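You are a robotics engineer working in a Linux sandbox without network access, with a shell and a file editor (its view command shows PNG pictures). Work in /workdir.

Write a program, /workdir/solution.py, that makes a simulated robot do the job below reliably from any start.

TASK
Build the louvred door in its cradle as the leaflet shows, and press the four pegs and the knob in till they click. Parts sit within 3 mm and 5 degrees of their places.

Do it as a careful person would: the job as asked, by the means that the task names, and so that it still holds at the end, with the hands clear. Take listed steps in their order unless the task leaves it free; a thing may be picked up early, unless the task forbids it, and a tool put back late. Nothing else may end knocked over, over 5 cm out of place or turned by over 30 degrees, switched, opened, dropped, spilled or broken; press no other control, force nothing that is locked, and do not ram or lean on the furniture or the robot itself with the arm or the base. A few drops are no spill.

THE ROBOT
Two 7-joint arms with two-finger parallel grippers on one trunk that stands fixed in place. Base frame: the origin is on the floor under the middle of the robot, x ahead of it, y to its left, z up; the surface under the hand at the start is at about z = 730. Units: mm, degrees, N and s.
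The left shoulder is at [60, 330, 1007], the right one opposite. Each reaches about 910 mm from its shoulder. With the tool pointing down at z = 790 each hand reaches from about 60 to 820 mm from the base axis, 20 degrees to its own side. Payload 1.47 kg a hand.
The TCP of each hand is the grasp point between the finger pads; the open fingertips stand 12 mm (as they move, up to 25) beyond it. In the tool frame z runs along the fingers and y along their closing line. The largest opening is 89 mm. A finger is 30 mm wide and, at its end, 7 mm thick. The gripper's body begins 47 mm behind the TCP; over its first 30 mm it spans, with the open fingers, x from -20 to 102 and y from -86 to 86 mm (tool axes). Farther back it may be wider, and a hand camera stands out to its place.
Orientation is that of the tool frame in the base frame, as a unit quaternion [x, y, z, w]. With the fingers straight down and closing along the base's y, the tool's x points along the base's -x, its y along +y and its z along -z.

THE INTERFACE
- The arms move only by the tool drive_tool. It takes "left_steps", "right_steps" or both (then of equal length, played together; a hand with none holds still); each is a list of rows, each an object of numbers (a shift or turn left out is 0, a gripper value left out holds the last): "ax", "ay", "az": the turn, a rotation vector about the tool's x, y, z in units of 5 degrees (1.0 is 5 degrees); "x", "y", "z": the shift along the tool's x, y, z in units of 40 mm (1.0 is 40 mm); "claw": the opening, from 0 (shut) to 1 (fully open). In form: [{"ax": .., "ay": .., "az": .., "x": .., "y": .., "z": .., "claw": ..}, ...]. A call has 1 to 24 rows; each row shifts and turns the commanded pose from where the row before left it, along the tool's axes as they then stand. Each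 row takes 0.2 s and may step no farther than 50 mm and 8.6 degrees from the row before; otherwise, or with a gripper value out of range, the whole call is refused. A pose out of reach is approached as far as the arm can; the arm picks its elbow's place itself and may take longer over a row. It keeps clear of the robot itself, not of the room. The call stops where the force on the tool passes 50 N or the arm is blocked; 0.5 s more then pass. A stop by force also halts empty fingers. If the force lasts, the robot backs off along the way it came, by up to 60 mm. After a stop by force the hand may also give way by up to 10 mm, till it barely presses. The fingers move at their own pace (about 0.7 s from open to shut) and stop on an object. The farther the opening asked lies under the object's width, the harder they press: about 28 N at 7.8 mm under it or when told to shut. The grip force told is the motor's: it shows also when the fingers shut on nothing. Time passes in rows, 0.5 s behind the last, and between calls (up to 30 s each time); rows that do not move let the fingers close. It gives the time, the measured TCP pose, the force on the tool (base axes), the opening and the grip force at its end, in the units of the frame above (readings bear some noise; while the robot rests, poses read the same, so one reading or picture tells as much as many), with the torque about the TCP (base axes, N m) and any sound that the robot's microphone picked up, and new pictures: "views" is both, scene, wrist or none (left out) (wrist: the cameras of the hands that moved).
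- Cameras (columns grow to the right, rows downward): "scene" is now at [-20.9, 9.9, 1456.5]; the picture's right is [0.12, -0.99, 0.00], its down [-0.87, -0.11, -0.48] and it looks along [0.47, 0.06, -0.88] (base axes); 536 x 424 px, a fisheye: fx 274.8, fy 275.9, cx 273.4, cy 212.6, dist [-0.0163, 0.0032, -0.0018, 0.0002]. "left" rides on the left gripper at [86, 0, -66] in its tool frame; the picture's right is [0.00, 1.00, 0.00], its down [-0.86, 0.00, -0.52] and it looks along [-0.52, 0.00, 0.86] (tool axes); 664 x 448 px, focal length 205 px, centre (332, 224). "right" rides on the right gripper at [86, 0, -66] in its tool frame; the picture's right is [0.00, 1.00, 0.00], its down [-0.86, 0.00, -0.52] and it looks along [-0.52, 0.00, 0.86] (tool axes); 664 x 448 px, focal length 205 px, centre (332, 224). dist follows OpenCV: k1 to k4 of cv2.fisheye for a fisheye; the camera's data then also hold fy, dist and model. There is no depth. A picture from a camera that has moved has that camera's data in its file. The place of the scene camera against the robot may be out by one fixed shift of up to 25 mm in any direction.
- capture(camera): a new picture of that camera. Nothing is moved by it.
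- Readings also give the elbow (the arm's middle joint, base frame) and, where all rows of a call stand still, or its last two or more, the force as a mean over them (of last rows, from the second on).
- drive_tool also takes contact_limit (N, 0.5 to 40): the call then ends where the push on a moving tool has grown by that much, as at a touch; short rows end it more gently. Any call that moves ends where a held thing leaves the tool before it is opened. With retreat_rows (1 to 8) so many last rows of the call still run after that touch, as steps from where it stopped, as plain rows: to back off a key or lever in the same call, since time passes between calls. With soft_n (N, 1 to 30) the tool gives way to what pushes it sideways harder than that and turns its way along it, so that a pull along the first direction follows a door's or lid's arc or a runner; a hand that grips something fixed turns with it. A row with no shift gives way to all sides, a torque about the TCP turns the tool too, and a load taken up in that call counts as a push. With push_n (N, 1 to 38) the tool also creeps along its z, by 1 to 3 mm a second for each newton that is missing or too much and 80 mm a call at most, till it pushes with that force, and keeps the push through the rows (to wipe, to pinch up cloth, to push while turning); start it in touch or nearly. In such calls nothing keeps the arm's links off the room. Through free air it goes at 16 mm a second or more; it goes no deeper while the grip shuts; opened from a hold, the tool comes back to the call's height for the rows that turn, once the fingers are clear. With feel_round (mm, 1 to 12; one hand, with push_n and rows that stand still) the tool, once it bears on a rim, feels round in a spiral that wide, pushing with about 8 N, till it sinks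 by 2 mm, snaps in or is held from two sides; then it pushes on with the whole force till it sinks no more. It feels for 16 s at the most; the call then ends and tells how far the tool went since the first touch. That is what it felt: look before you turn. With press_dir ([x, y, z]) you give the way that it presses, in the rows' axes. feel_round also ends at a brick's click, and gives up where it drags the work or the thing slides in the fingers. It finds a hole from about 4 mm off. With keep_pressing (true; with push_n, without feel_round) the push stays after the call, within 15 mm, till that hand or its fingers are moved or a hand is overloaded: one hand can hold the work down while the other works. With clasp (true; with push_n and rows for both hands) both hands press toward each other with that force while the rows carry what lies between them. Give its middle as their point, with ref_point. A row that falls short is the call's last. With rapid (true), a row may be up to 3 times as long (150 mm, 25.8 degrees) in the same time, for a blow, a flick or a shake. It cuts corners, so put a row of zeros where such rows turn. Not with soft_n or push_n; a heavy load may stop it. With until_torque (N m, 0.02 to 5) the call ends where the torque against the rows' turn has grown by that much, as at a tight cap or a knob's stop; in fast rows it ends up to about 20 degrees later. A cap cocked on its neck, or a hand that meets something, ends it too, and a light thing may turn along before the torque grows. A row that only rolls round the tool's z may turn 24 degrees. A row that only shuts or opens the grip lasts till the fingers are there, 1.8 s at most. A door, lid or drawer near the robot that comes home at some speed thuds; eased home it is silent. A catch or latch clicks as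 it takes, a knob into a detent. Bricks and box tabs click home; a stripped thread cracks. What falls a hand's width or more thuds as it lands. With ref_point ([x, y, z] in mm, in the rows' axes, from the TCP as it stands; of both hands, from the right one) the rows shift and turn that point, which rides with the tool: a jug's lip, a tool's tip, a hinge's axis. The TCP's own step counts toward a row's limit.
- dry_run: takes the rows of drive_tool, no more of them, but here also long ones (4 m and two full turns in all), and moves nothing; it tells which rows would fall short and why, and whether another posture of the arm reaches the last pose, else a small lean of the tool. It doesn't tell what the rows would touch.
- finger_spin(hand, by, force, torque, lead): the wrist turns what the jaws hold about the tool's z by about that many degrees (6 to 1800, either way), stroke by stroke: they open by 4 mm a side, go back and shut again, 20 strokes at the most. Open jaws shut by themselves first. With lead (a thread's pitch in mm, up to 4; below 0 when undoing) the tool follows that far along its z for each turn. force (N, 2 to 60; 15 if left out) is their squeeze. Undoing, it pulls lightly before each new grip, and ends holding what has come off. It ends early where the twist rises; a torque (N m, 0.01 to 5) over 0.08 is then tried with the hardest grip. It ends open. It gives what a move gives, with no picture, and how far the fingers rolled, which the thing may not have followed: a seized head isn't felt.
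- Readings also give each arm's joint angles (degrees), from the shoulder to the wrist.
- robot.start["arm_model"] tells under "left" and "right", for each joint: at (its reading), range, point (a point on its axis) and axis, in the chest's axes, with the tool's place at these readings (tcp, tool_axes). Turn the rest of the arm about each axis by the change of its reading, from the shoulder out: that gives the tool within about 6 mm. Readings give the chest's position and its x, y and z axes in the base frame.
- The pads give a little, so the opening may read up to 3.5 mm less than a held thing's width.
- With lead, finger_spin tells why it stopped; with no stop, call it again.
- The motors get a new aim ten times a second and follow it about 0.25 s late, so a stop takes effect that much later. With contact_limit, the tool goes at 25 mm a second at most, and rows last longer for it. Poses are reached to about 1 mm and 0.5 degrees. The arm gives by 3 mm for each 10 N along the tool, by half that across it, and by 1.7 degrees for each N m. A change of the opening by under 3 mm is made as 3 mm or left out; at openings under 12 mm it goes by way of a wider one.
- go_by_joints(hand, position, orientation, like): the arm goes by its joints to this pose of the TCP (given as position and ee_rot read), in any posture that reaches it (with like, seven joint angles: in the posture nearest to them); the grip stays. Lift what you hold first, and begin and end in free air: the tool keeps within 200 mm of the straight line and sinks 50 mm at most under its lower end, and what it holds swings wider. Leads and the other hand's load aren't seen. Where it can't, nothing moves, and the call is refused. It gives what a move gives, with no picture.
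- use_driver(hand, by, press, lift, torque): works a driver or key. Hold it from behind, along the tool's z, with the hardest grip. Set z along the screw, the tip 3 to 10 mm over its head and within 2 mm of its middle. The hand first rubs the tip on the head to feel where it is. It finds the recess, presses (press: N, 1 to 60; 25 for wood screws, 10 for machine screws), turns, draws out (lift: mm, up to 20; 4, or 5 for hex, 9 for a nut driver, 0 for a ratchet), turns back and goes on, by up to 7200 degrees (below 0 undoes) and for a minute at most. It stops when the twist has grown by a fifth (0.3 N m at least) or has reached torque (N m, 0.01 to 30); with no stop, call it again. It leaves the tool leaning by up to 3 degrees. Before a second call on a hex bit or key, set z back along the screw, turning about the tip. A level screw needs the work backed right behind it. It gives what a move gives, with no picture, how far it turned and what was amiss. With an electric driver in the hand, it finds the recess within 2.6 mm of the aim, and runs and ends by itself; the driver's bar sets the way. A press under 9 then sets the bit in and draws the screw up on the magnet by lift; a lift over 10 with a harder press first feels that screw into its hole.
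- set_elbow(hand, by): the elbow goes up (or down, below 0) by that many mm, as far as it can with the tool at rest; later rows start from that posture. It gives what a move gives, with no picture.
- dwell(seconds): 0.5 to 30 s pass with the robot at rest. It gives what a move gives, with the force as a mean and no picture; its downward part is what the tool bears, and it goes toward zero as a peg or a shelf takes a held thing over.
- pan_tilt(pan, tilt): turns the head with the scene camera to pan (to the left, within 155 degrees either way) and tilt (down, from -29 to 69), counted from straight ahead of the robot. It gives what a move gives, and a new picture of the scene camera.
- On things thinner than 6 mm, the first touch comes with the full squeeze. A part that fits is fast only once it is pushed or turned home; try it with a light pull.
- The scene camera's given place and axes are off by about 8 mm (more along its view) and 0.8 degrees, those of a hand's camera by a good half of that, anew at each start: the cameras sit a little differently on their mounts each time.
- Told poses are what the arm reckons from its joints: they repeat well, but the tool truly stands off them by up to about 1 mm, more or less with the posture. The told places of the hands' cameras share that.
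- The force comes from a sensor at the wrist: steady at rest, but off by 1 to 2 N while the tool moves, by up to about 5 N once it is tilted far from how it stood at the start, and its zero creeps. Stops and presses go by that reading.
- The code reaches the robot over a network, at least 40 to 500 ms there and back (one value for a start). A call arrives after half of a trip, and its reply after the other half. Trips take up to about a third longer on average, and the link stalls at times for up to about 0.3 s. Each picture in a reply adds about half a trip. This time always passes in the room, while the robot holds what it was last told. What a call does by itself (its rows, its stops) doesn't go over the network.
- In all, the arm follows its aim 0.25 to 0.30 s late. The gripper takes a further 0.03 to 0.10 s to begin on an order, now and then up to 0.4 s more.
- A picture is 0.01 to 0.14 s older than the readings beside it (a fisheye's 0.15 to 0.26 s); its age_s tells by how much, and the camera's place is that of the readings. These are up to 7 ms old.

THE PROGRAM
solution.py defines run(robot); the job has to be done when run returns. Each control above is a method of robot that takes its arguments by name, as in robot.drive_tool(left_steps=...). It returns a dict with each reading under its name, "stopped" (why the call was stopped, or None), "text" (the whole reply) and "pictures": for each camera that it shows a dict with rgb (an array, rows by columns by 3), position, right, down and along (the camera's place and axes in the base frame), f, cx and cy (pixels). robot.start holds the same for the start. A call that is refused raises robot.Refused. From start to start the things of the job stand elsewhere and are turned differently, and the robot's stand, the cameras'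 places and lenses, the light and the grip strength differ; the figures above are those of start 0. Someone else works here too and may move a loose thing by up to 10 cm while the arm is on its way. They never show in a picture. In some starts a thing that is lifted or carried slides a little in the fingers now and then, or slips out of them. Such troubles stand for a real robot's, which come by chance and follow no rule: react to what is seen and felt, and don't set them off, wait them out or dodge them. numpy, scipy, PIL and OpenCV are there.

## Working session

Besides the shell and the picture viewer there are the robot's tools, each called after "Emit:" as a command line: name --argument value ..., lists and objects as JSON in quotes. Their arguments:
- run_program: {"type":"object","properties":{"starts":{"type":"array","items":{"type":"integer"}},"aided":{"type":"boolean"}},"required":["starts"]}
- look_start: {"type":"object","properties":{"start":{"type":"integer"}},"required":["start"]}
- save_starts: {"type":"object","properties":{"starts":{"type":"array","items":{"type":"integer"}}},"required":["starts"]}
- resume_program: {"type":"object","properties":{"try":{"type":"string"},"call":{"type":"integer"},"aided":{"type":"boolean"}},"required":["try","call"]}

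Start 0 reads:
clock: 0.0
left_position: [445.0, 125.8, 1052.0]
left_ee_rot: [0.0, 1.0, 0.0, 0.0]
left_force: [0.0, 0.0, 0.0]
left_moment: [0.0, 0.0, 0.0]
left_grip_width: 88.8
left_finger_force: 0.2
left_joint angles: [40.9, -8.6, -12.0, 112.1, -1.9, 76.4, -150.5]
left_elbow: [72.1, 334.0, 1304.1]
right_position: [367.9, -134.2, 1081.6]
right_ee_rot: [-0.001, 1.0, 0.0, 0.0]
right_force: [0.0, 0.0, 0.0]
right_moment: [0.0, 0.0, 0.0]
right_grip_width: 88.8
right_finger_force: 0.0
right_joint angles: [60.3, -24.1, -22.0, 119.6, -8.9, 83.0, -138.9]
right_elbow: [40.1, -405.0, 1294.0]
chest position: [-0.2, 0.1, 1007.0]
chest axes: [[1.0, 0.0004, 0.0], [-0.0004, 1.0, 0.0], [0.0, 0.0, 1.0]]
head pan, tilt: [7.0, 61.6]
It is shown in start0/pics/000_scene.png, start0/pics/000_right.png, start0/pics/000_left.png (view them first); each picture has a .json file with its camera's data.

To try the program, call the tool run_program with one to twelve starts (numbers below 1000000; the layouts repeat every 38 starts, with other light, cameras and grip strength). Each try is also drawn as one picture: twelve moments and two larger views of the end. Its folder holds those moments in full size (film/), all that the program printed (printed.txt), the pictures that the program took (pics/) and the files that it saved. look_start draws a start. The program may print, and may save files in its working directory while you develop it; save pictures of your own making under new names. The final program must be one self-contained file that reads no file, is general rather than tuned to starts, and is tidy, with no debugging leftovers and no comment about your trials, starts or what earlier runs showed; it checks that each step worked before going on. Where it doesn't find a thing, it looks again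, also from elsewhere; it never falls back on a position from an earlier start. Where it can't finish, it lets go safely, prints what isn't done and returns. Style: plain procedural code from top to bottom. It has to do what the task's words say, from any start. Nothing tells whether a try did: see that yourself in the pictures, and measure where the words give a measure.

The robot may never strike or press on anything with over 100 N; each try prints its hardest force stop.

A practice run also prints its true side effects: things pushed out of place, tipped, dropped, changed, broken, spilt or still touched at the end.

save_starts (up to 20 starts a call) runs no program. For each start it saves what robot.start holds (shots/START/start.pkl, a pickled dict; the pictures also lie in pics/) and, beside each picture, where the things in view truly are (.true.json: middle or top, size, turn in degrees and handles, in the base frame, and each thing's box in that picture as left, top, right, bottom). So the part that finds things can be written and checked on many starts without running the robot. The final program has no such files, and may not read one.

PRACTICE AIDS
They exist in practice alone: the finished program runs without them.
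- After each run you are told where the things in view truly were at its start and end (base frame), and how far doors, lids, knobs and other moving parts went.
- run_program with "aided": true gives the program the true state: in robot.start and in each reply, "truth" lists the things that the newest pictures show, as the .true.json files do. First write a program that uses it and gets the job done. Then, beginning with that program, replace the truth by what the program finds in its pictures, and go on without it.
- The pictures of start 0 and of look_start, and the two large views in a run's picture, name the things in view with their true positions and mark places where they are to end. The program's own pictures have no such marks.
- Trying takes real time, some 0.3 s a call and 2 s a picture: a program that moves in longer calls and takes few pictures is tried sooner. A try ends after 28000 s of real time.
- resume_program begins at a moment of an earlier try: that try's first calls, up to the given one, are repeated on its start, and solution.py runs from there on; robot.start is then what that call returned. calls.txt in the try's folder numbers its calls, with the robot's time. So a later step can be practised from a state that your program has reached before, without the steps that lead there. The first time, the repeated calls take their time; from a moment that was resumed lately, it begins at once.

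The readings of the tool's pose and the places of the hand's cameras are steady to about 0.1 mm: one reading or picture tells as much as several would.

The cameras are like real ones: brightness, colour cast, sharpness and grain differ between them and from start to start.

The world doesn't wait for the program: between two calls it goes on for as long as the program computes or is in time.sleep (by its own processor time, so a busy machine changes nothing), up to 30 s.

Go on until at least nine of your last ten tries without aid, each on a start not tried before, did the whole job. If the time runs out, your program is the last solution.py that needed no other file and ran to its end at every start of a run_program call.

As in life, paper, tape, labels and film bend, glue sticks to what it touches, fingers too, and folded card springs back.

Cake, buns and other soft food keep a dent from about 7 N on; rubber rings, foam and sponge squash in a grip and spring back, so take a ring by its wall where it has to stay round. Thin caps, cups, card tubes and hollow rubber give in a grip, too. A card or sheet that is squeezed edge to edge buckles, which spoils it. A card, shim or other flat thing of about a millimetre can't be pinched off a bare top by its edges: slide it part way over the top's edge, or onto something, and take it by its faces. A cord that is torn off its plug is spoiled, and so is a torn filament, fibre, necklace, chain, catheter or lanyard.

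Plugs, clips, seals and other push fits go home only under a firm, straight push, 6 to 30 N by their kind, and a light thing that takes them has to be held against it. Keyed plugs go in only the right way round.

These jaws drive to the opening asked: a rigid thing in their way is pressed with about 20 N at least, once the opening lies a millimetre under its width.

```bash
cd /workdir; ls -laR . | head -50; cat start0/pics/*.json; nproc; free -g; python3 -c "import cv2, scipy, numpy; print(cv2.__version__, scipy.__version__, numpy.__version__)"
```

```text
.:
total 16
drwxr-xr-x  4 agent agent 4096 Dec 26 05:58 .
drwxr-xr-x 22 root  root  4096 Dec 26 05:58 ..
drwxr-xr-x  2 agent agent 4096 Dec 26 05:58 pics
drwxr-xr-x  3 agent agent 4096 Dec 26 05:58 start0

./pics:
total 8
drwxr-xr-x 2 agent agent 4096 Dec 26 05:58 .
drwxr-xr-x 4 agent agent 4096 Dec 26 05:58 ..

./start0:
total 12
drwxr-xr-x 3 agent agent 4096 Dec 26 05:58 .
drwxr-xr-x 4 agent agent 4096 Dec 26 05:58 ..
drwxr-xr-x 2 agent agent 4096 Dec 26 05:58 pics

./start0/pics:
total 1256
drwxr-xr-x 2 agent agent   4096 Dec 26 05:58 .
drwxr-xr-x 3 agent agent   4096 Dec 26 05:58 ..
-rw-r--r-- 1 agent agent    193 Jan  1  1970 000_left.json
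-rw-r--r-- 1 agent agent 430609 Jan  1  1970 000_left.png
-rw-r--r-- 1 agent agent    195 Jan  1  1970 000_right.json
-rw-r--r-- 1 agent agent 466011 Jan  1  1970 000_right.png
-rw-r--r-- 1 agent agent    270 Jan  1  1970 000_scene.json
-rw-r--r-- 1 agent agent 364442 Jan  1  1970 000_scene.png
{"position": [359.3, 126.2, 1119.6], "right": [-0.0005, 1.0, 0.0004], "down": [0.8565, 0.0002, 0.5161], "along": [0.5161, 0.0007, -0.8565], "f": 205.3, "cx": 332.0, "cy": 224.0, "age_s": 0.081}{"position": [280.7, -134.2, 1147.9], "right": [-0.0017, 1.0, -0.0005], "down": [0.8565, 0.0017, 0.5161], "along": [0.5161, 0.0005, -0.8565], "f": 205.3, "cx": 332.0, "cy": 224.0, "age_s": 0.099}{"position": [-20.9, 9.9, 1456.5], "right": [0.1216, -0.9926, 0.0], "down": [-0.8733, -0.107, -0.4754], "along": [0.4718, 0.0578, -0.8798], "f": 274.8, "cx": 273.4, "cy": 212.6, "fy": 275.9, "dist": [-0.0163, 0.0032, -0.0018, 0.0002], "model": "fisheye", "age_s": 0.194}2
               total        used        free      shared  buff/cache   available
Mem:               3           0           3           0           0           3
Swap:              0           0           0
4.12.0 1.16.1 2.3.5
```

View /workdir/start0/pics/000_scene.png

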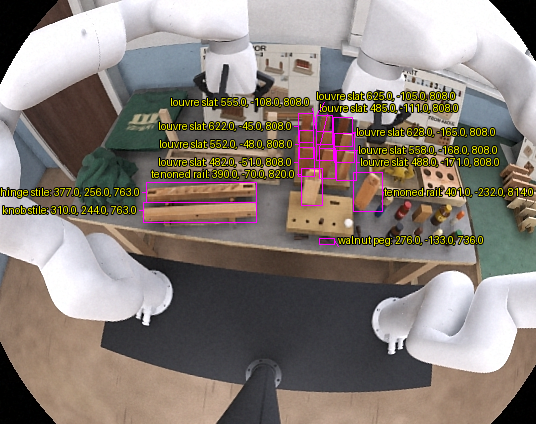

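View /workdir/start0/pics/000_right.png

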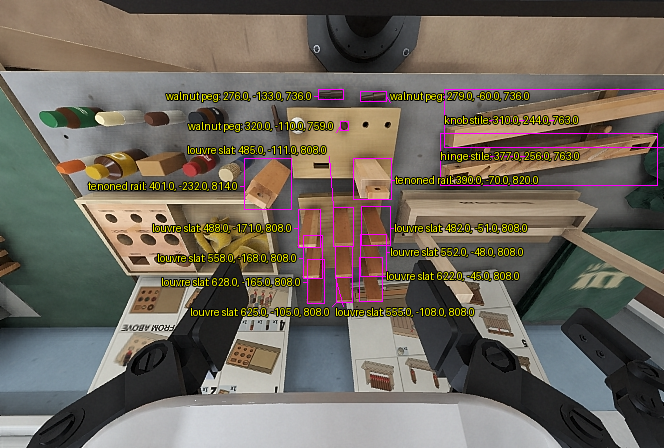

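View /workdir/start0/pics/000_left.png

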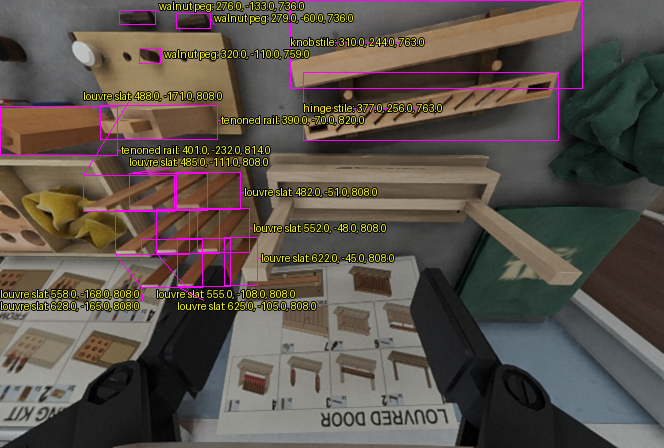

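Emit:
save_starts --starts '[0,1,2,3,4,5,6,7,8,9,10,11,12,13,14,15,16,17,18,19]'

```text
shots/0: start.pkl, pics/000_scene.true.json, pics/000_right.true.json, pics/000_left.true.json
shots/1: start.pkl, pics/000_scene.true.json, pics/000_right.true.json, pics/000_left.true.json
shots/2: start.pkl, pics/000_scene.true.json, pics/000_right.true.json, pics/000_left.true.json
shots/3: start.pkl, pics/000_scene.true.json, pics/000_right.true.json, pics/000_left.true.json
shots/4: start.pkl, pics/000_scene.true.json, pics/000_right.true.json, pics/000_left.true.json
shots/5: start.pkl, pics/000_scene.true.json, pics/000_right.true.json, pics/000_left.true.json
shots/6: start.pkl, pics/000_scene.true.json, pics/000_right.true.json, pics/000_left.true.json
shots/7: start.pkl, pics/000_scene.true.json, pics/000_right.true.json, pics/000_left.true.json
shots/8: start.pkl, pics/000_scene.true.json, pics/000_right.true.json, pics/000_left.true.json
shots/9: start.pkl, pics/000_scene.true.json, pics/000_right.true.json, pics/000_left.true.json
shots/10: start.pkl, pics/000_scene.true.json, pics/000_right.true.json, pics/000_left.true.json
shots/11: start.pkl, pics/000_scene.true.json, pics/000_right.true.json, pics/000_left.true.json
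shots/12: start.pkl, pics/000_scene.true.json, pics/000_right.true.json, pics/000_left.true.json
shots/13: start.pkl, pics/000_scene.true.json, pics/000_right.true.json, pics/000_left.true.json
shots/14: start.pkl, pics/000_scene.true.json, pics/000_right.true.json, pics/000_left.true.json
shots/15: start.pkl, pics/000_scene.true.json, pics/000_right.true.json, pics/000_left.true.json
shots/16: start.pkl, pics/000_scene.true.json, pics/000_right.true.json, pics/000_left.true.json
shots/17: start.pkl, pics/000_scene.true.json, pics/000_right.true.json, pics/000_left.true.json
shots/18: start.pkl, pics/000_scene.true.json, pics/000_right.true.json, pics/000_left.true.json
shots/19: start.pkl, pics/000_scene.true.json, pics/000_right.true.json, pics/000_left.true.json
```

Emit:
look_start --start 1

```text
clock: 0.0
left_position: [379.2, 97.7, 1081.8]
left_ee_rot: [0.0, 1.0, 0.0, 0.0]
left_force: [0.0, 0.0, 0.0]
left_moment: [0.0, 0.0, 0.0]
left_grip_width: 88.9
left_finger_force: 0.0
left_joint angles: [50.5, -16.6, -12.2, 114.7, -3.5, 81.6, -140.7]
left_elbow: [45.9, 363.9, 1302.2]
right_position: [410.6, -211.8, 1030.2]
right_ee_rot: [-0.002, 1.0, -0.001, 0.0]
right_force: [0.0, 0.0, 0.0]
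right_moment: [0.0, 0.0, 0.0]
right_grip_width: 88.9
right_finger_force: 0.0
right_joint angles: [79.6, -34.9, -47.7, 126.2, -25.5, 80.0, -137.9]
right_elbow: [73.0, -473.0, 1268.0]
chest position: [-0.1, -0.1, 1006.9]
chest axes: [[1.0, 0.0004, 0.0], [-0.0004, 1.0, 0.0], [0.0, 0.0, 1.0]]
head pan, tilt: [-1.7, 51.6]
pictures: runs/002_start1/pics/000_scene.png, runs/002_start1/pics/000_right.png, runs/002_start1/pics/000_left.png
```

```bash
cd /workdir; ls -R shots/0 runs; for c in scene right left; do echo $c; cat shots/0/pics/000_$c.true.json; echo; done; python3 -c "
import pickle
d=pickle.load(open('shots/0/start.pkl','rb'))
for k,v in d.items():
    if k=='pictures':
        for c,p in v.items(): print(c,{kk:(vv if kk!='rgb' else vv.shape) for kk,vv in p.items()})
    else: print(k,repr(v))
"
```

```text
runs:
002_start1

runs/002_start1:
pics

runs/002_start1/pics:
000_left.json
000_left.png
000_right.json
000_right.png
000_scene.json
000_scene.png

shots/0:
pics
start.pkl

shots/0/pics:
000_left.json
000_left.png
000_left.true.json
000_right.json
000_right.png
000_right.true.json
000_scene.json
000_scene.png
000_scene.true.json
scene
{"time_s": 0.0, "things": [{"name": "hinge stile", "centre": [377.0, 256.0, 763.0], "size": [340.0, 34.0, 28.0], "yaw": -80.0, "tilt": 90, "foot_top_z": [746.0, 780.0], "box": [146, 182, 256, 202]}, {"name": "knob stile", "centre": [310.0, 244.0, 763.0], "size": [340.0, 34.0, 28.0], "yaw": -80.0, "tilt": 90, "foot_top_z": [746.0, 780.0], "box": [143, 202, 256, 222]}, {"name": "tenoned rail", "centre": [390.0, -70.0, 820.0], "size": [40.0, 28.0, 168.0], "yaw": -90.0, "tilt": 0, "foot_top_z": [736.0, 904.0], "box": [301, 168, 322, 205]}, {"name": "tenoned rail", "centre": [401.0, -232.0, 814.0], "size": [40.0, 28.0, 168.0], "yaw": -127.0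, "tilt": 0, "foot_top_z": [730.0, 898.0], "box": [353, 172, 382, 211]}, {"name": "louvre slat", "centre": [482.0, -51.0, 808.0], "size": [30.0, 6.0, 145.0], "yaw": -87.0, "tilt": 0, "foot_top_z": [736.0, 881.0], "box": [298, 147, 314, 176]}, {"name": "louvre slat", "centre": [485.0, -111.0, 808.0], "size": [30.0, 6.0, 145.0], "yaw": -87.0, "tilt": 0, "foot_top_z": [736.0, 881.0], "box": [319, 148, 335, 178]}, {"name": "louvre slat", "centre": [488.0, -171.0, 808.0], "size": [30.0, 6.0, 145.0], "yaw": -87.0, "tilt": 0, "foot_top_z": [736.0, 881.0], "box": [336, 150, 356, 180]}, {"name": "louvre slat", "centre": [552.0, -48.0, 808.0], "size": [30.0, 6.0, 145.0], "yaw": -87.0, "tilt": 0, "foot_top_z": [736.0, 881.0], "box": [299, 130, 313, 158]}, {"name": "louvre slat", "centre": [555.0, -108.0, 808.0], "size": [30.0, 6.0, 145.0], "yaw": -87.0, "tilt": 0, "foot_top_z": [736.0, 881.0], "box": [316, 131, 333, 160]}, {"name": "louvre slat", "centre": [558.0, -168.0, 808.0], "size": [30.0, 6.0, 145.0], "yaw": -87.0, "tilt": 0, "foot_top_z": [736.0, 881.0], "box": [334, 133, 354, 162]}, {"name": "louvre slat", "centre": [622.0, -45.0, 808.0], "size": [30.0, 6.0, 145.0], "yaw": -87.0, "tilt": 0, "foot_top_z": [736.0, 881.0], "box": [298, 113, 313, 142]}, {"name": "louvre slat", "centre": [625.0, -105.0, 808.0], "size": [30.0, 6.0, 145.0], "yaw": -87.0, "tilt": 0, "foot_top_z": [736.0, 881.0], "box": [316, 115, 332, 144]}, {"name": "louvre slat", "centre": [628.0, -165.0, 808.0], "size": [30.0, 6.0, 145.0], "yaw": -87.0, "tilt": 0, "foot_top_z": [736.0, 881.0], "box": [333, 117, 352, 146]}, {"name": "walnut peg", "centre": [276.0, -133.0, 736.0], "size": [12.0, 12.0, 42.0], "yaw": -87.0, "tilt": 90, "foot_top_z": [730.0, 742.0], "box": [319, 238, 334, 244]}, {"name": "walnut peg",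 "centre": [279.0, -60.0, 736.0], "size": [12.0, 12.0, 42.0], "yaw": -83.0, "tilt": 90, "foot_top_z": [730.0, 742.0]}, {"name": "walnut peg", "centre": [320.0, -110.0, 759.0], "size": [12.0, 12.0, 42.0], "yaw": 90.0, "tilt": 0, "foot_top_z": [738.0, 780.0]}]}
right
{"time_s": 0.0, "things": [{"name": "hinge stile", "centre": [377.0, 256.0, 763.0], "size": [340.0, 34.0, 28.0], "yaw": -80.0, "tilt": 90, "foot_top_z": [746.0, 780.0], "box": [440, 133, 657, 185]}, {"name": "knob stile", "centre": [310.0, 244.0, 763.0], "size": [340.0, 34.0, 28.0], "yaw": -80.0, "tilt": 90, "foot_top_z": [746.0, 780.0], "box": [444, 89, 664, 147]}, {"name": "tenoned rail", "centre": [390.0, -70.0, 820.0], "size": [40.0, 28.0, 168.0], "yaw": -90.0, "tilt": 0, "foot_top_z": [736.0, 904.0], "box": [353, 158, 391, 199]}, {"name": "tenoned rail", "centre": [401.0, -232.0, 814.0], "size": [40.0, 28.0, 168.0], "yaw": -127.0, "tilt": 0, "foot_top_z": [730.0, 898.0], "box": [244, 158, 291, 209]}, {"name": "louvre slat", "centre": [482.0, -51.0, 808.0], "size": [30.0, 6.0, 145.0], "yaw": -87.0, "tilt": 0, "foot_top_z": [736.0, 881.0], "box": [361, 206, 390, 245]}, {"name": "louvre slat", "centre": [485.0, -111.0, 808.0], "size": [30.0, 6.0, 145.0], "yaw": -87.0, "tilt": 0, "foot_top_z": [736.0, 881.0], "box": [333, 207, 353, 246]}, {"name": "louvre slat", "centre": [488.0, -171.0, 808.0], "size": [30.0, 6.0, 145.0], "yaw": -87.0, "tilt": 0, "foot_top_z": [736.0, 881.0], "box": [298, 209, 320, 247]}, {"name": "louvre slat", "centre": [552.0, -48.0, 808.0], "size": [30.0, 6.0, 145.0], "yaw": -87.0, "tilt": 0, "foot_top_z": [736.0, 881.0], "box": [360, 234, 386, 276]}, {"name": "louvre slat", "centre": [555.0, -108.0, 808.0], "size": [30.0, 6.0, 145.0], "yaw": -87.0, "tilt": 0, "foot_top_z": [736.0, 881.0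], "box": [335, 246, 352, 277]}, {"name": "louvre slat", "centre": [558.0, -168.0, 808.0], "size": [30.0, 6.0, 145.0], "yaw": -87.0, "tilt": 0, "foot_top_z": [736.0, 881.0], "box": [303, 235, 322, 278]}, {"name": "louvre slat", "centre": [622.0, -45.0, 808.0], "size": [30.0, 6.0, 145.0], "yaw": -87.0, "tilt": 0, "foot_top_z": [736.0, 881.0], "box": [359, 257, 382, 301]}, {"name": "louvre slat", "centre": [625.0, -105.0, 808.0], "size": [30.0, 6.0, 145.0], "yaw": -87.0, "tilt": 0, "foot_top_z": [736.0, 881.0], "box": [336, 277, 352, 302]}, {"name": "louvre slat", "centre": [628.0, -165.0, 808.0], "size": [30.0, 6.0, 145.0], "yaw": -87.0, "tilt": 0, "foot_top_z": [736.0, 881.0], "box": [307, 259, 324, 303]}, {"name": "walnut peg", "centre": [276.0, -133.0, 736.0], "size": [12.0, 12.0, 42.0], "yaw": -87.0, "tilt": 90, "foot_top_z": [730.0, 742.0], "box": [318, 89, 343, 99]}, {"name": "walnut peg", "centre": [279.0, -60.0, 736.0], "size": [12.0, 12.0, 42.0], "yaw": -83.0, "tilt": 90, "foot_top_z": [730.0, 742.0], "box": [360, 91, 386, 101]}, {"name": "walnut peg", "centre": [320.0, -110.0, 759.0], "size": [12.0, 12.0, 42.0], "yaw": 90.0, "tilt": 0, "foot_top_z": [738.0, 780.0], "box": [340, 121, 348, 130]}]}
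left
{"time_s": 0.0, "things": [{"name": "hinge stile", "centre": [377.0, 256.0, 763.0], "size": [340.0, 34.0, 28.0], "yaw": -80.0, "tilt": 90, "foot_top_z": [746.0, 780.0], "box": [303, 72, 558, 140]}, {"name": "knob stile", "centre": [310.0, 244.0, 763.0], "size": [340.0, 34.0, 28.0], "yaw": -80.0, "tilt": 90, "foot_top_z": [746.0, 780.0], "box": [290, 0, 582, 88]}, {"name": "tenoned rail", "centre": [390.0, -70.0, 820.0], "size": [40.0, 28.0, 168.0], "yaw": -90.0, "tilt": 0, "foot_top_z": [736.0, 904.0], "box": [100, 105, 217, 139]}, {"name": "tenoned rail", "centre": [401.0, -232.0, 814.0], "size": [40.0, 28.0, 168.0], "yaw": -127.0, "tilt": 0, "foot_top_z": [730.0, 898.0], "box": [0, 106, 117, 155]}, {"name": "louvre slat", "centre": [482.0, -51.0, 808.0], "size": [30.0, 6.0, 145.0], "yaw": -87.0, "tilt": 0, "foot_top_z": [736.0, 881.0], "box": [176, 172, 240, 209]}, {"name": "louvre slat", "centre": [485.0, -111.0, 808.0], "size": [30.0, 6.0, 145.0], "yaw": -87.0, "tilt": 0, "foot_top_z": [736.0, 881.0], "box": [129, 173, 207, 210]}, {"name": "louvre slat", "centre": [488.0, -171.0, 808.0], "size": [30.0, 6.0, 145.0], "yaw": -87.0, "tilt": 0, "foot_top_z": [736.0, 881.0], "box": [83, 175, 174, 211]}, {"name": "louvre slat", "centre": [552.0, -48.0, 808.0], "size": [30.0, 6.0, 145.0], "yaw": -87.0, "tilt": 0, "foot_top_z": [736.0, 881.0], "box": [197, 208, 249, 252]}, {"name": "louvre slat", "centre": [555.0, -108.0, 808.0], "size": [30.0, 6.0, 145.0], "yaw": -87.0, "tilt": 0, "foot_top_z": [736.0, 881.0], "box": [156, 209, 219, 253]}, {"name": "louvre slat", "centre": [558.0, -168.0, 808.0], "size": [30.0, 6.0, 145.0], "yaw": -87.0, "tilt": 0, "foot_top_z": [736.0, 881.0], "box": [115, 210, 189, 254]}, {"name": "louvre slat", "centre": [622.0, -45.0, 808.0], "size":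 [30.0, 6.0, 145.0], "yaw": -87.0, "tilt": 0, "foot_top_z": [736.0, 881.0], "box": [224, 237, 257, 285]}, {"name": "louvre slat", "centre": [625.0, -105.0, 808.0], "size": [30.0, 6.0, 145.0], "yaw": -87.0, "tilt": 0, "foot_top_z": [736.0, 881.0], "box": [177, 238, 230, 286]}, {"name": "louvre slat", "centre": [628.0, -165.0, 808.0], "size": [30.0, 6.0, 145.0], "yaw": -87.0, "tilt": 0, "foot_top_z": [736.0, 881.0], "box": [141, 239, 202, 287]}, {"name": "walnut peg", "centre": [276.0, -133.0, 736.0], "size": [12.0, 12.0, 42.0], "yaw": -87.0, "tilt": 90, "foot_top_z": [730.0, 742.0], "box": [119, 10, 155, 24]}, {"name": "walnut peg", "centre": [279.0, -60.0, 736.0], "size": [12.0, 12.0, 42.0], "yaw": -83.0, "tilt": 90, "foot_top_z": [730.0, 742.0], "box": [176, 13, 210, 28]}, {"name": "walnut peg", "centre": [320.0, -110.0, 759.0], "size": [12.0, 12.0, 42.0], "yaw": 90.0, "tilt": 0, "foot_top_z": [738.0, 780.0], "box": [139, 48, 160, 63]}]}
stopped None
text 'clock: 0.0\nleft_position: [445.0, 125.8, 1052.0]\nleft_ee_rot: [0.0, 1.0, 0.0, 0.0]\nleft_force: [0.0, 0.0, 0.0]\nleft_moment: [0.0, 0.0, 0.0]\nleft_grip_width: 88.8\nleft_finger_force: 0.2\nleft_joint angles: [40.9, -8.6, -12.0, 112.1, -1.9, 76.4, -150.5]\nleft_elbow: [72.1, 334.0, 1304.1]\nright_position: [367.9, -134.2, 1081.6]\nright_ee_rot: [-0.001, 1.0, 0.0, 0.0]\nright_force: [0.0, 0.0, 0.0]\nright_moment: [0.0, 0.0, 0.0]\nright_grip_width: 88.8\nright_finger_force: 0.0\nright_joint angles: [60.3, -24.1, -22.0, 119.6, -8.9, 83.0, -138.9]\nright_elbow: [40.1, -405.0, 1294.0]\nchest position: [-0.2, 0.1, 1007.0]\nchest axes: [[1.0, 0.0004, 0.0], [-0.0004, 1.0, 0.0], [0.0, 0.0, 1.0]]\nhead pan, tilt: [7.0, 61.6]'
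clock 0.0
left_position [445.0, 125.8, 1052.0]
left_ee_rot [0.0, 1.0, 0.0, 0.0]
left_force [0.0, 0.0, 0.0]
left_moment [0.0, 0.0, 0.0]
left_grip_width 88.8
left_finger_force 0.2
left_joint angles [40.9, -8.6, -12.0, 112.1, -1.9, 76.4, -150.5]
left_elbow [72.1, 334.0, 1304.1]
right_position [367.9, -134.2, 1081.6]
right_ee_rot [-0.001, 1.0, 0.0, 0.0]
right_force [0.0, 0.0, 0.0]
right_moment [0.0, 0.0, 0.0]
right_grip_width 88.8
right_finger_force 0.0
right_joint angles [60.3, -24.1, -22.0, 119.6, -8.9, 83.0, -138.9]
right_elbow [40.1, -405.0, 1294.0]
chest position [-0.2, 0.1, 1007.0]
chest axes [[1.0, 0.0004, 0.0], [-0.0004, 1.0, 0.0], [0.0, 0.0, 1.0]]
head pan, tilt [7.0, 61.6]
scene {'position': array([ -20.9,    9.9, 1456.5]), 'right': array([ 0.1216, -0.9926,  0.    ]), 'down': array([-0.8733, -0.107 , -0.4754]), 'along': array([ 0.4718,  0.0578, -0.8798]), 'f': 274.8, 'cx': 273.4, 'cy': 212.6, 'fy': 275.9, 'dist': array([-0.0163,  0.0032, -0.0018,  0.0002]), 'model': 'fisheye', 'age_s': 0.194, 'rgb': (424, 536, 3)}
right {'position': array([ 280.7, -134.2, 1147.9]), 'right': array([-1.7e-03,  1.0e+00, -5.0e-04]), 'down': array([0.8565, 0.0017, 0.5161]), 'along': array([ 5.161e-01,  5.000e-04, -8.565e-01]), 'f': 205.3, 'cx': 332.0, 'cy': 224.0, 'age_s': 0.099, 'rgb': (448, 664, 3)}
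left {'position': array([ 359.3,  126.2, 1119.6]), 'right': array([-5.e-04,  1.e+00,  4.e-04]), 'down': array([8.565e-01, 2.000e-04, 5.161e-01]), 'along': array([ 5.161e-01,  7.000e-04, -8.565e-01]), 'f': 205.3, 'cx': 332.0, 'cy': 224.0, 'age_s': 0.081, 'rgb': (448, 664, 3)}
arm_model {'left': {'at': [40.9, -8.65, -11.96, 112.11, -1.87, 76.38, -150.51], 'range': [[-175.0, 175.0], [-116.0, 118.0], [-175.0, 175.0], [-3.0, 181.0], [-175.0, 175.0], [-95.0, 178.0], [-175.0, 175.0]], 'point': [[60.0, 330.0, 0.0], [60.0, 330.0, 0.0], [26.7, 358.8, 289.7], [72.2, 333.8, 297.4], [379.0, 163.0, 291.9], [379.0, 163.0, 291.9], [445.1, 125.7, 194.8]], 'axis': [[0.0, 0.0, -1.0], [0.6547, 0.7558, 0.0], [0.1137, -0.0985, -0.9886], [0.4857, 0.8735, -0.0312], [-0.8457, 0.4787, 0.2359], [0.4927, 0.8702, 0.0006], [0.0, -0.0007, 1.0]], 'slides': [False, False, False, False, False, False, False], 'tcp': [445.1, 125.8, 45.0], 'tool_axes': [[-1.0, 0.0005, 0.0], [0.0005, 1.0, 0.0007], [0.0, 0.0007, -1.0]]}, 'right': {'at': [60.27, -24.14, -21.96, 119.65, -8.87, 83.01, -138.89], 'range': [[-175.0, 175.0], [-116.0, 118.0], [-175.0, 175.0], [-3.0, 181.0], [-175.0, 175.0], [-95.0, 178.0], [-175.0, 175.0]], 'point': [[60.0, -330.0, 0.0], [60.0, -330.0, 0.0], [0.6, -434.0, 267.4], [39.7, -405.2, 287.3], [310.5, -184.3, 321.6], [310.5, -184.3, 321.6], [367.7, -134.3, 224.6]], 'axis': [[0.0, 0.0, 1.0], [-0.8684, 0.4959, 0.0], [-0.2028, -0.3551, 0.9126], [-0.6361, 0.7563, 0.1529], [0.7473, 0.6532, -0.1218], [-0.6581, 0.7529, -0.0001], [0.0, -0.0001, -1.0]], 'slides': [False, False, False, False, False, False, False], 'tcp': [367.7, -134.3, 74.8], 'tool_axes': [[-1.0, -0.0009, 0.0], [-0.0009, 1.0, -0.0001], [0.0, -0.0001, -1.0]]}}
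```

View /workdir/runs/002_start1/pics/000_scene.png

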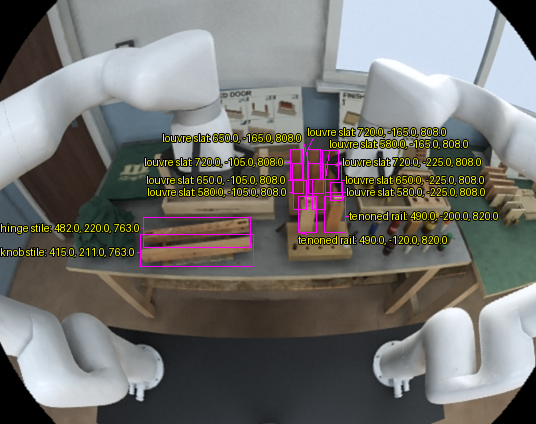

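View /workdir/shots/1/pics/000_left.png

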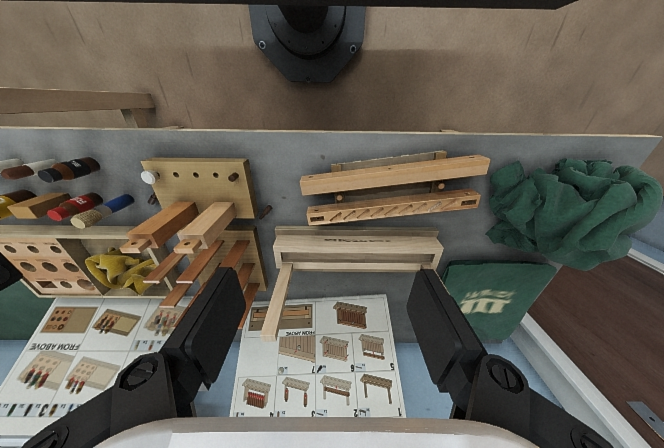

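Emit:
save_starts --starts '[20,21,22,23,24,25,26,27,28,29,30,31,32,33,34,35,36,37]'

```text
shots/20: start.pkl, pics/000_scene.true.json, pics/000_right.true.json, pics/000_left.true.json
shots/21: start.pkl, pics/000_scene.true.json, pics/000_right.true.json, pics/000_left.true.json
shots/22: start.pkl, pics/000_scene.true.json, pics/000_right.true.json, pics/000_left.true.json
shots/23: start.pkl, pics/000_scene.true.json, pics/000_right.true.json, pics/000_left.true.json
shots/24: start.pkl, pics/000_scene.true.json, pics/000_right.true.json, pics/000_left.true.json
shots/25: start.pkl, pics/000_scene.true.json, pics/000_right.true.json, pics/000_left.true.json
shots/26: start.pkl, pics/000_scene.true.json, pics/000_right.true.json, pics/000_left.true.json
shots/27: start.pkl, pics/000_scene.true.json, pics/000_right.true.json, pics/000_left.true.json
shots/28: start.pkl, pics/000_scene.true.json, pics/000_right.true.json, pics/000_left.true.json
shots/29: start.pkl, pics/000_scene.true.json, pics/000_right.true.json, pics/000_left.true.json
shots/30: start.pkl, pics/000_scene.true.json, pics/000_right.true.json, pics/000_left.true.json
shots/31: start.pkl, pics/000_scene.true.json, pics/000_right.true.json, pics/000_left.true.json
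shots/32: start.pkl, pics/000_scene.true.json, pics/000_right.true.json, pics/000_left.true.json
shots/33: start.pkl, pics/000_scene.true.json, pics/000_right.true.json, pics/000_left.true.json
shots/34: start.pkl, pics/000_scene.true.json, pics/000_right.true.json, pics/000_left.true.json
shots/35: start.pkl, pics/000_scene.true.json, pics/000_right.true.json, pics/000_left.true.json
shots/36: start.pkl, pics/000_scene.true.json, pics/000_right.true.json, pics/000_left.true.json
shots/37: start.pkl, pics/000_scene.true.json, pics/000_right.true.json, pics/000_left.true.json
```

```bash
cd /workdir; mkdir -p dev viz; cat > dev/sheet.py <<'EOF'
import pickle, numpy as np, cv2, sys
ims=[]
for s in range(20):
    d=pickle.load(open(f'shots/{s}/start.pkl','rb'))
    im=d['pictures']['scene']['rgb'][40:300].copy()
    cv2.putText(im,str(s),(5,20),0,0.7,(255,255,0),2)
    ims.append(im)
for k in range(0,20,12):
    sub=ims[k:k+12]
    while len(sub)%3: sub.append(np.zeros_like(ims[0]))
    sh=np.vstack([np.hstack(sub[i:i+3]) for i in range(0,len(sub),3)])
    cv2.imwrite(f'viz/sheet{k}.png',sh[...,::-1])
EOF
python3 dev/sheet.py
python3 - <<'EOF'
import json
for s in range(20):
    seen={}
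    for c in ['scene','left','right']:
        for t in json.load(open(f'/workdir/shots/{s}/pics/000_{c}.true.json'))['things']:
            seen[(t['name'],tuple(t['centre']))]=t
    print('---',s)
    sl=[t for k,t in seen.items() if k[0]=='louvre slat']
    print('  slats',len(sl),[ (int(t['centre'][0]),int(t['centre'][1]),int(t['centre'][2]),int(t['yaw']),t['tilt']) for t in sl][:10], sl[0]['size'])
    for k,t in seen.items():
        if k[0]!='louvre slat': print('  ',t['name'],t['centre'],t['size'],t['yaw'],t['tilt'])
EOF
```

```text
--- 0
  slats 9 [(482, -51, 808, -87, 0), (485, -111, 808, -87, 0), (488, -171, 808, -87, 0), (552, -48, 808, -87, 0), (555, -108, 808, -87, 0), (558, -168, 808, -87, 0), (622, -45, 808, -87, 0), (625, -105, 808, -87, 0), (628, -165, 808, -87, 0)] [30.0, 6.0, 145.0]
   hinge stile [377.0, 256.0, 763.0] [340.0, 34.0, 28.0] -80.0 90
   knob stile [310.0, 244.0, 763.0] [340.0, 34.0, 28.0] -80.0 90
   tenoned rail [390.0, -70.0, 820.0] [40.0, 28.0, 168.0] -90.0 0
   tenoned rail [401.0, -232.0, 814.0] [40.0, 28.0, 168.0] -127.0 0
   walnut peg [276.0, -133.0, 736.0] [12.0, 12.0, 42.0] -87.0 90
   walnut peg [279.0, -60.0, 736.0] [12.0, 12.0, 42.0] -83.0 90
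   walnut peg [320.0, -110.0, 759.0] [12.0, 12.0, 42.0] 90.0 0
--- 1
  slats 9 [(580, -105, 808, -90, 0), (580, -165, 808, -90, 0), (580, -225, 808, -90, 0), (650, -105, 808, -90, 0), (650, -165, 808, -90, 0), (650, -225, 808, -90, 0), (720, -105, 808, -90, 0), (720, -165, 808, -90, 0), (720, -225, 808, -90, 0)] [30.0, 6.0, 145.0]
   hinge stile [482.0, 220.0, 763.0] [340.0, 34.0, 28.0] -82.0 90
   knob stile [415.0, 211.0, 763.0] [340.0, 34.0, 28.0] -82.0 90
   tenoned rail [490.0, -120.0, 820.0] [40.0, 28.0, 168.0] -90.0 0
   tenoned rail [490.0, -200.0, 820.0] [40.0, 28.0, 168.0] -90.0 0
   walnut peg [420.0, -84.0, 759.0] [12.0, 12.0, 42.0] 90.0 0
   walnut peg [513.0, -49.0, 736.0] [12.0, 12.0, 42.0] -42.0 90
   walnut peg [476.0, -281.0, 736.0] [12.0, 12.0, 42.0] 137.0 90
--- 2
  slats 9 [(428, -113, 808, -86, 0), (433, -172, 808, -86, 0), (437, -232, 808, -86, 0), (498, -107, 808, -86, 0), (503, -167, 808, -86, 0), (507, -227, 808, -86, 0), (568, -102, 808, -86, 0), (573, -162, 808, -86, 0), (577, -222, 808, -86, 0)] [30.0, 6.0, 145.0]
   hinge stile [326.0, 221.0, 763.0] [340.0, 34.0, 28.0] -99.0 90
   knob stile [258.0, 232.0, 763.0] [340.0, 34.0, 28.0] -99.0 90
   tenoned rail [340.0, -120.0, 820.0] [40.0, 28.0, 168.0] -90.0 0
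   tenoned rail [340.0, -200.0, 820.0] [40.0, 28.0, 168.0] -90.0 0
   walnut peg [226.0, -175.0, 736.0] [12.0, 12.0, 42.0] -114.0 90
   walnut peg [270.0, -122.0, 759.0] [12.0, 12.0, 42.0] 90.0 0
   walnut peg [270.0, -160.0, 759.0] [12.0, 12.0, 42.0] 90.0 0
--- 3
  slats 9 [(442, -132, 808, -92, 0), (440, -192, 808, -92, 0), (438, -252, 808, -92, 0), (512, -135, 808, -92, 0), (510, -195, 808, -92, 0), (508, -255, 808, -92, 0), (582, -137, 808, -92, 0), (580, -197, 808, -92, 0), (578, -257, 808, -92, 0)] [30.0, 6.0, 145.0]
   hinge stile [312.0, 210.0, 763.0] [340.0, 34.0, 28.0] -86.0 90
   knob stile [245.0, 205.0, 763.0] [340.0, 34.0, 28.0] -86.0 90
   tenoned rail [340.0, -120.0, 820.0] [40.0, 28.0, 168.0] -90.0 0
   tenoned rail [340.0, -200.0, 820.0] [40.0, 28.0, 168.0] -90.0 0
   walnut peg [228.0, -251.0, 736.0] [12.0, 12.0, 42.0] 78.0 90
   walnut peg [378.0, -79.0, 736.0] [12.0, 12.0, 42.0] -99.0 90
   walnut peg [273.0, -273.0, 736.0] [12.0, 12.0, 42.0] 170.0 90
--- 4
  slats 9 [(417, 22, 808, -92, 0), (415, -38, 808, -92, 0), (413, -98, 808, -92, 0), (487, 19, 808, -92, 0), (485, -41, 808, -92, 0), (483, -101, 808, -92, 0), (557, 17, 808, -92, 0), (555, -43, 808, -92, 0), (553, -103, 808, -92, 0)] [30.0, 6.0, 145.0]
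   hinge stile [335.0, 323.0, 763.0] [340.0, 34.0, 28.0] -95.0 90
   knob stile [267.0, 329.0, 763.0] [340.0, 34.0, 28.0] -95.0 90
   tenoned rail [340.0, 30.0, 820.0] [40.0, 28.0, 168.0] -90.0 0
   tenoned rail [340.0, -50.0, 820.0] [40.0, 28.0, 168.0] -90.0 0
   walnut peg [228.0, 4.0, 736.0] [12.0, 12.0, 42.0] -111.0 90
   walnut peg [237.0, 83.0, 736.0] [12.0, 12.0, 42.0] -147.0 90
   walnut peg [317.0, -133.0, 736.0] [12.0, 12.0, 42.0] 164.0 90
--- 5
  slats 9 [(530, -5, 808, -90, 0), (530, -65, 808, -90, 0), (530, -125, 808, -90, 0), (600, -5, 808, -90, 0), (600, -65, 808, -90, 0), (600, -125, 808, -90, 0), (670, -5, 808, -90, 0), (670, -65, 808, -90, 0), (670, -125, 808, -90, 0)] [30.0, 6.0, 145.0]
   hinge stile [431.0, 260.0, 763.0] [340.0, 34.0, 28.0] -95.0 90
   knob stile [363.0, 266.0, 763.0] [340.0, 34.0, 28.0] -95.0 90
   tenoned rail [440.0, -20.0, 820.0] [40.0, 28.0, 168.0] -90.0 0
   tenoned rail [440.0, -100.0, 820.0] [40.0, 28.0, 168.0] -90.0 0
   walnut peg [479.0, 5.0, 736.0] [12.0, 12.0, 42.0] -93.0 90
   walnut peg [370.0, -22.0, 759.0] [12.0, 12.0, 42.0] 90.0 0
   walnut peg [370.0, -60.0, 759.0] [12.0, 12.0, 42.0] 90.0 0
--- 6
  slats 9 [(432, 16, 808, -88, 0), (433, -44, 808, -88, 0), (435, -104, 808, -88, 0), (502, 18, 808, -88, 0), (503, -42, 808, -88, 0), (505, -102, 808, -88, 0), (572, 20, 808, -88, 0), (573, -40, 808, -88, 0), (575, -100, 808, -88, 0)] [30.0, 6.0, 145.0]
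   hinge stile [322.0, 312.0, 763.0] [340.0, 34.0, 28.0] -88.0 90
   knob stile [254.0, 310.0, 763.0] [340.0, 34.0, 28.0] -88.0 90
   tenoned rail [340.0, 30.0, 820.0] [40.0, 28.0, 168.0] -90.0 0
   tenoned rail [382.0, -85.0, 750.0] [40.0, 28.0, 168.0] -95.0 90
   walnut peg [228.0, 35.0, 736.0] [12.0, 12.0, 42.0] 68.0 90
   walnut peg [226.0, -66.0, 736.0] [12.0, 12.0, 42.0] -77.0 90
   walnut peg [270.0, -10.0, 759.0] [12.0, 12.0, 42.0] 90.0 0
--- 7
  slats 9 [(580, -105, 808, -90, 0), (580, -165, 808, -90, 0), (580, -225, 808, -90, 0), (650, -105, 808, -90, 0), (650, -165, 808, -90, 0), (650, -225, 808, -90, 0), (720, -105, 808, -90, 0), (720, -165, 808, -90, 0), (720, -225, 808, -90, 0)] [30.0, 6.0, 145.0]
   hinge stile [475.0, 148.0, 763.0] [340.0, 34.0, 28.0] -81.0 90
   knob stile [408.0, 137.0, 763.0] [340.0, 34.0, 28.0] -81.0 90
   tenoned rail [415.0, -124.0, 820.0] [40.0, 28.0, 168.0] 0.0 0
   tenoned rail [469.0, -267.0, 744.0] [40.0, 28.0, 168.0] 81.0 90
   walnut peg [388.0, -79.0, 736.0] [12.0, 12.0, 42.0] 153.0 90
   walnut peg [381.0, -244.0, 736.0] [12.0, 12.0, 42.0] -106.0 90
   walnut peg [490.0, -125.0, 759.0] [12.0, 12.0, 42.0] 86.0 3
--- 8
  slats 9 [(422, -145, 808, -82, 0), (431, -204, 808, -82, 0), (439, -264, 808, -82, 0), (491, -135, 808, -82, 0), (500, -194, 808, -82, 0), (508, -254, 808, -82, 0), (561, -125, 808, -82, 0), (569, -185, 808, -82, 0), (578, -244, 808, -82, 0)] [30.0, 6.0, 145.0]
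   hinge stile [331.0, 203.0, 763.0] [340.0, 34.0, 28.0] -96.0 90
   knob stile [263.0, 210.0, 763.0] [340.0, 34.0, 28.0] -96.0 90
   tenoned rail [340.0, -120.0, 820.0] [40.0, 28.0, 168.0] -90.0 0
   tenoned rail [340.0, -200.0, 820.0] [40.0, 28.0, 168.0] -90.0 0
   walnut peg [219.0, -144.0, 736.0] [12.0, 12.0, 42.0] 37.0 90
   walnut peg [232.0, -219.0, 736.0] [12.0, 12.0, 42.0] -88.0 90
   walnut peg [273.0, -286.0, 736.0] [12.0, 12.0, 42.0] -167.0 90
--- 9
  slats 9 [(486, -16, 808, -90, 0), (486, -76, 808, -90, 0), (486, -136, 808, -90, 0), (556, -17, 808, -90, 0), (556, -77, 808, -90, 0), (556, -137, 808, -90, 0), (626, -17, 808, -90, 0), (626, -77, 808, -90, 0), (626, -137, 808, -90, 0)] [30.0, 6.0, 145.0]
   hinge stile [363.0, 242.0, 763.0] [340.0, 34.0, 28.0] -87.0 90
   knob stile [295.0, 238.0, 763.0] [340.0, 34.0, 28.0] -87.0 90
   tenoned rail [390.0, -20.0, 820.0] [40.0, 28.0, 168.0] -90.0 0
   tenoned rail [390.0, -100.0, 820.0] [40.0, 28.0, 168.0] -90.0 0
   walnut peg [431.0, -35.0, 736.0] [12.0, 12.0, 42.0] 25.0 90
   walnut peg [285.0, -17.0, 736.0] [12.0, 12.0, 42.0] 92.0 90
   walnut peg [387.0, -186.0, 736.0] [12.0, 12.0, 42.0] 66.0 90
--- 10
  slats 9 [(480, -5, 808, -90, 0), (480, -65, 808, -90, 0), (480, -125, 808, -90, 0), (550, -5, 808, -90, 0), (550, -65, 808, -90, 0), (550, -125, 808, -90, 0), (620, -5, 808, -90, 0), (620, -65, 808, -90, 0), (620, -125, 808, -90, 0)] [30.0, 6.0, 145.0]
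   hinge stile [367.0, 249.0, 763.0] [340.0, 34.0, 28.0] -88.0 90
   knob stile [299.0, 247.0, 763.0] [340.0, 34.0, 28.0] -88.0 90
   tenoned rail [390.0, -20.0, 820.0] [40.0, 28.0, 168.0] -90.0 0
   tenoned rail [390.0, -100.0, 820.0] [40.0, 28.0, 168.0] -90.0 0
   walnut peg [278.0, -47.0, 736.0] [12.0, 12.0, 42.0] 88.0 90
   walnut peg [426.0, -74.0, 736.0] [12.0, 12.0, 42.0] 81.0 90
   walnut peg [405.0, -169.0, 736.0] [12.0, 12.0, 42.0] -152.0 90
--- 11
  slats 9 [(475, -51, 808, -84, 0), (482, -111, 808, -84, 0), (488, -170, 808, -84, 0), (544, -43, 808, -84, 0), (551, -103, 808, -84, 0), (558, -162, 808, -84, 0), (614, -35, 808, -84, 0), (621, -95, 808, -84, 0), (627, -154, 808, -84, 0)] [30.0, 6.0, 145.0]
   hinge stile [373.0, 266.0, 763.0] [340.0, 34.0, 28.0] -94.0 90
   knob stile [305.0, 271.0, 763.0] [340.0, 34.0, 28.0] -94.0 90
   tenoned rail [390.0, -70.0, 820.0] [40.0, 28.0, 168.0] -90.0 0
   tenoned rail [390.0, -150.0, 820.0] [40.0, 28.0, 168.0] -90.0 0
   walnut peg [277.0, -93.0, 736.0] [12.0, 12.0, 42.0] -88.0 90
   walnut peg [320.0, -72.0, 759.0] [12.0, 12.0, 42.0] 90.0 0
   walnut peg [388.0, -231.0, 736.0] [12.0, 12.0, 42.0] 168.0 90
--- 12
  slats 9 [(475, 5, 808, -90, 0), (475, -55, 808, -90, 0), (475, -115, 808, -90, 0), (545, 5, 808, -90, 0), (545, -55, 808, -90, 0), (545, -115, 808, -90, 0), (615, 5, 808, -90, 0), (615, -55, 808, -90, 0), (615, -115, 808, -90, 0)] [30.0, 6.0, 145.0]
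   hinge stile [373.0, 247.0, 763.0] [340.0, 34.0, 28.0] -96.0 90
   knob stile [305.0, 255.0, 763.0] [340.0, 34.0, 28.0] -96.0 90
   tenoned rail [390.0, -20.0, 820.0] [40.0, 28.0, 168.0] -90.0 0
   tenoned rail [390.0, -100.0, 820.0] [40.0, 28.0, 168.0] -90.0 0
   walnut peg [320.0, 16.0, 759.0] [12.0, 12.0, 42.0] 90.0 0
   walnut peg [274.0, -30.0, 736.0] [12.0, 12.0, 42.0] -136.0 90
   walnut peg [337.0, -180.0, 736.0] [12.0, 12.0, 42.0] 3.0 90
--- 13
  slats 9 [(415, -72, 808, -86, 0), (420, -132, 808, -86, 0), (424, -192, 808, -86, 0), (485, -67, 808, -86, 0), (490, -127, 808, -86, 0), (494, -187, 808, -86, 0), (555, -62, 808, -86, 0), (559, -122, 808, -86, 0), (564, -182, 808, -86, 0)] [30.0, 6.0, 145.0]
   hinge stile [333.0, 258.0, 763.0] [340.0, 34.0, 28.0] -95.0 90
   knob stile [265.0, 264.0, 763.0] [340.0, 34.0, 28.0] -95.0 90
   tenoned rail [340.0, -70.0, 820.0] [40.0, 28.0, 168.0] -90.0 0
   tenoned rail [340.0, -150.0, 820.0] [40.0, 28.0, 168.0] -90.0 0
   walnut peg [270.0, -34.0, 759.0] [12.0, 12.0, 42.0] 90.0 0
   walnut peg [228.0, -31.0, 736.0] [12.0, 12.0, 42.0] -97.0 90
   walnut peg [270.0, -110.0, 759.0] [12.0, 12.0, 42.0] 90.0 0
--- 14
  slats 9 [(486, -17, 808, -91, 0), (485, -77, 808, -91, 0), (484, -137, 808, -91, 0), (556, -19, 808, -91, 0), (555, -79, 808, -91, 0), (554, -139, 808, -91, 0), (626, -20, 808, -91, 0), (625, -80, 808, -91, 0), (624, -140, 808, -91, 0)] [30.0, 6.0, 145.0]
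   hinge stile [385.0, 259.0, 763.0] [340.0, 34.0, 28.0] -81.0 90
   knob stile [318.0, 248.0, 763.0] [340.0, 34.0, 28.0] -81.0 90
   tenoned rail [390.0, -20.0, 820.0] [40.0, 28.0, 168.0] -90.0 0
   tenoned rail [390.0, -100.0, 820.0] [40.0, 28.0, 168.0] -90.0 0
   walnut peg [279.0, -112.0, 736.0] [12.0, 12.0, 42.0] 77.0 90
   walnut peg [428.0, 25.0, 736.0] [12.0, 12.0, 42.0] -117.0 90
   walnut peg [412.0, -177.0, 736.0] [12.0, 12.0, 42.0] 168.0 90
--- 15
  slats 9 [(522, -100, 808, -90, 0), (522, -160, 808, -90, 0), (522, -220, 808, -90, 0), (592, -100, 808, -90, 0), (592, -160, 808, -90, 0), (592, -220, 808, -90, 0), (662, -101, 808, -90, 0), (662, -161, 808, -90, 0), (662, -221, 808, -90, 0)] [30.0, 6.0, 145.0]
   hinge stile [419.0, 193.0, 763.0] [340.0, 34.0, 28.0] -90.0 90
   knob stile [351.0, 192.0, 763.0] [340.0, 34.0, 28.0] -90.0 90
   tenoned rail [444.0, -115.0, 820.0] [40.0, 28.0, 168.0] -91.0 0
   tenoned rail [478.0, -224.0, 769.0] [40.0, 28.0, 168.0] 180.0 90
   walnut peg [332.0, -116.0, 736.0] [12.0, 12.0, 42.0] 137.0 90
   walnut peg [374.0, -116.0, 759.0] [12.0, 12.0, 42.0] 89.0 0
   walnut peg [373.0, -154.0, 759.0] [12.0, 12.0, 42.0] 89.0 0
--- 16
  slats 9 [(437, -62, 808, -91, 0), (436, -122, 808, -91, 0), (435, -182, 808, -91, 0), (507, -63, 808, -91, 0), (506, -123, 808, -91, 0), (505, -183, 808, -91, 0), (577, -64, 808, -91, 0), (576, -124, 808, -91, 0), (575, -184, 808, -91, 0)] [30.0, 6.0, 145.0]
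   hinge stile [336.0, 271.0, 763.0] [340.0, 34.0, 28.0] -96.0 90
   knob stile [269.0, 279.0, 763.0] [340.0, 34.0, 28.0] -96.0 90
   tenoned rail [340.0, -70.0, 820.0] [40.0, 28.0, 168.0] -90.0 0
   tenoned rail [340.0, -150.0, 820.0] [40.0, 28.0, 168.0] -90.0 0
   walnut peg [229.0, -81.0, 736.0] [12.0, 12.0, 42.0] 67.0 90
   walnut peg [225.0, -164.0, 736.0] [12.0, 12.0, 42.0] 99.0 90
   walnut peg [330.0, -247.0, 736.0] [12.0, 12.0, 42.0] -138.0 90
--- 17
  slats 9 [(581, -31, 808, -86, 0), (585, -91, 808, -86, 0), (589, -151, 808, -86, 0), (651, -27, 808, -86, 0), (655, -86, 808, -86, 0), (659, -146, 808, -86, 0), (720, -22, 808, -86, 0), (725, -82, 808, -86, 0), (729, -142, 808, -86, 0)] [30.0, 6.0, 145.0]
   hinge stile [476.0, 335.0, 763.0] [340.0, 34.0, 28.0] -100.0 90
   knob stile [409.0, 348.0, 763.0] [340.0, 34.0, 28.0] -100.0 90
   tenoned rail [490.0, -20.0, 820.0] [40.0, 28.0, 168.0] -90.0 0
   tenoned rail [535.0, -256.0, 744.0] [40.0, 28.0, 168.0] 179.0 90
   walnut peg [521.0, 32.0, 736.0] [12.0, 12.0, 42.0] -171.0 90
   walnut peg [382.0, 23.0, 736.0] [12.0, 12.0, 42.0] -93.0 90
   walnut peg [420.0, -60.0, 759.0] [12.0, 12.0, 42.0] 90.0 0
--- 18
  slats 9 [(532, -94, 808, -88, 0), (535, -154, 808, -88, 0), (537, -214, 808, -88, 0), (602, -91, 808, -88, 0), (605, -151, 808, -88, 0), (607, -211, 808, -88, 0), (672, -88, 808, -88, 0), (675, -148, 808, -88, 0), (677, -208, 808, -88, 0)] [30.0, 6.0, 145.0]
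   hinge stile [429.0, 150.0, 763.0] [340.0, 34.0, 28.0] -84.0 90
   knob stile [361.0, 143.0, 763.0] [340.0, 34.0, 28.0] -84.0 90
   tenoned rail [440.0, -120.0, 820.0] [40.0, 28.0, 168.0] -90.0 0
   tenoned rail [378.0, -308.0, 764.0] [40.0, 28.0, 168.0] -169.0 69
   walnut peg [338.0, -260.0, 736.0] [12.0, 12.0, 42.0] -20.0 90
   walnut peg [370.0, -122.0, 759.0] [12.0, 12.0, 42.0] 90.0 0
   walnut peg [370.0, -160.0, 759.0] [12.0, 12.0, 42.0] 90.0 0
--- 19
  slats 9 [(533, -142, 808, -89, 0), (538, -201, 809, -89, 3), (534, -262, 808, -89, 0), (603, -141, 808, -89, 0), (604, -201, 808, -89, 0), (605, -261, 808, -89, 0), (673, -140, 808, -89, 0), (674, -200, 808, -89, 0), (675, -260, 808, -89, 0)] [30.0, 6.0, 145.0]
   hinge stile [427.0, 182.0, 763.0] [340.0, 34.0, 28.0] -87.0 90
   knob stile [359.0, 178.0, 763.0] [340.0, 34.0, 28.0] -87.0 90
   tenoned rail [504.0, -229.0, 810.0] [40.0, 28.0, 168.0] -76.0 23
   tenoned rail [407.0, -399.0, 750.0] [40.0, 28.0, 168.0] 30.0 90
   walnut peg [476.0, -306.0, 736.0] [12.0, 12.0, 42.0] -155.0 90
   walnut peg [370.0, -172.0, 759.0] [12.0, 12.0, 42.0] 90.0 0
   walnut peg [377.0, -339.0, 736.0] [12.0, 12.0, 42.0] -94.0 90
```

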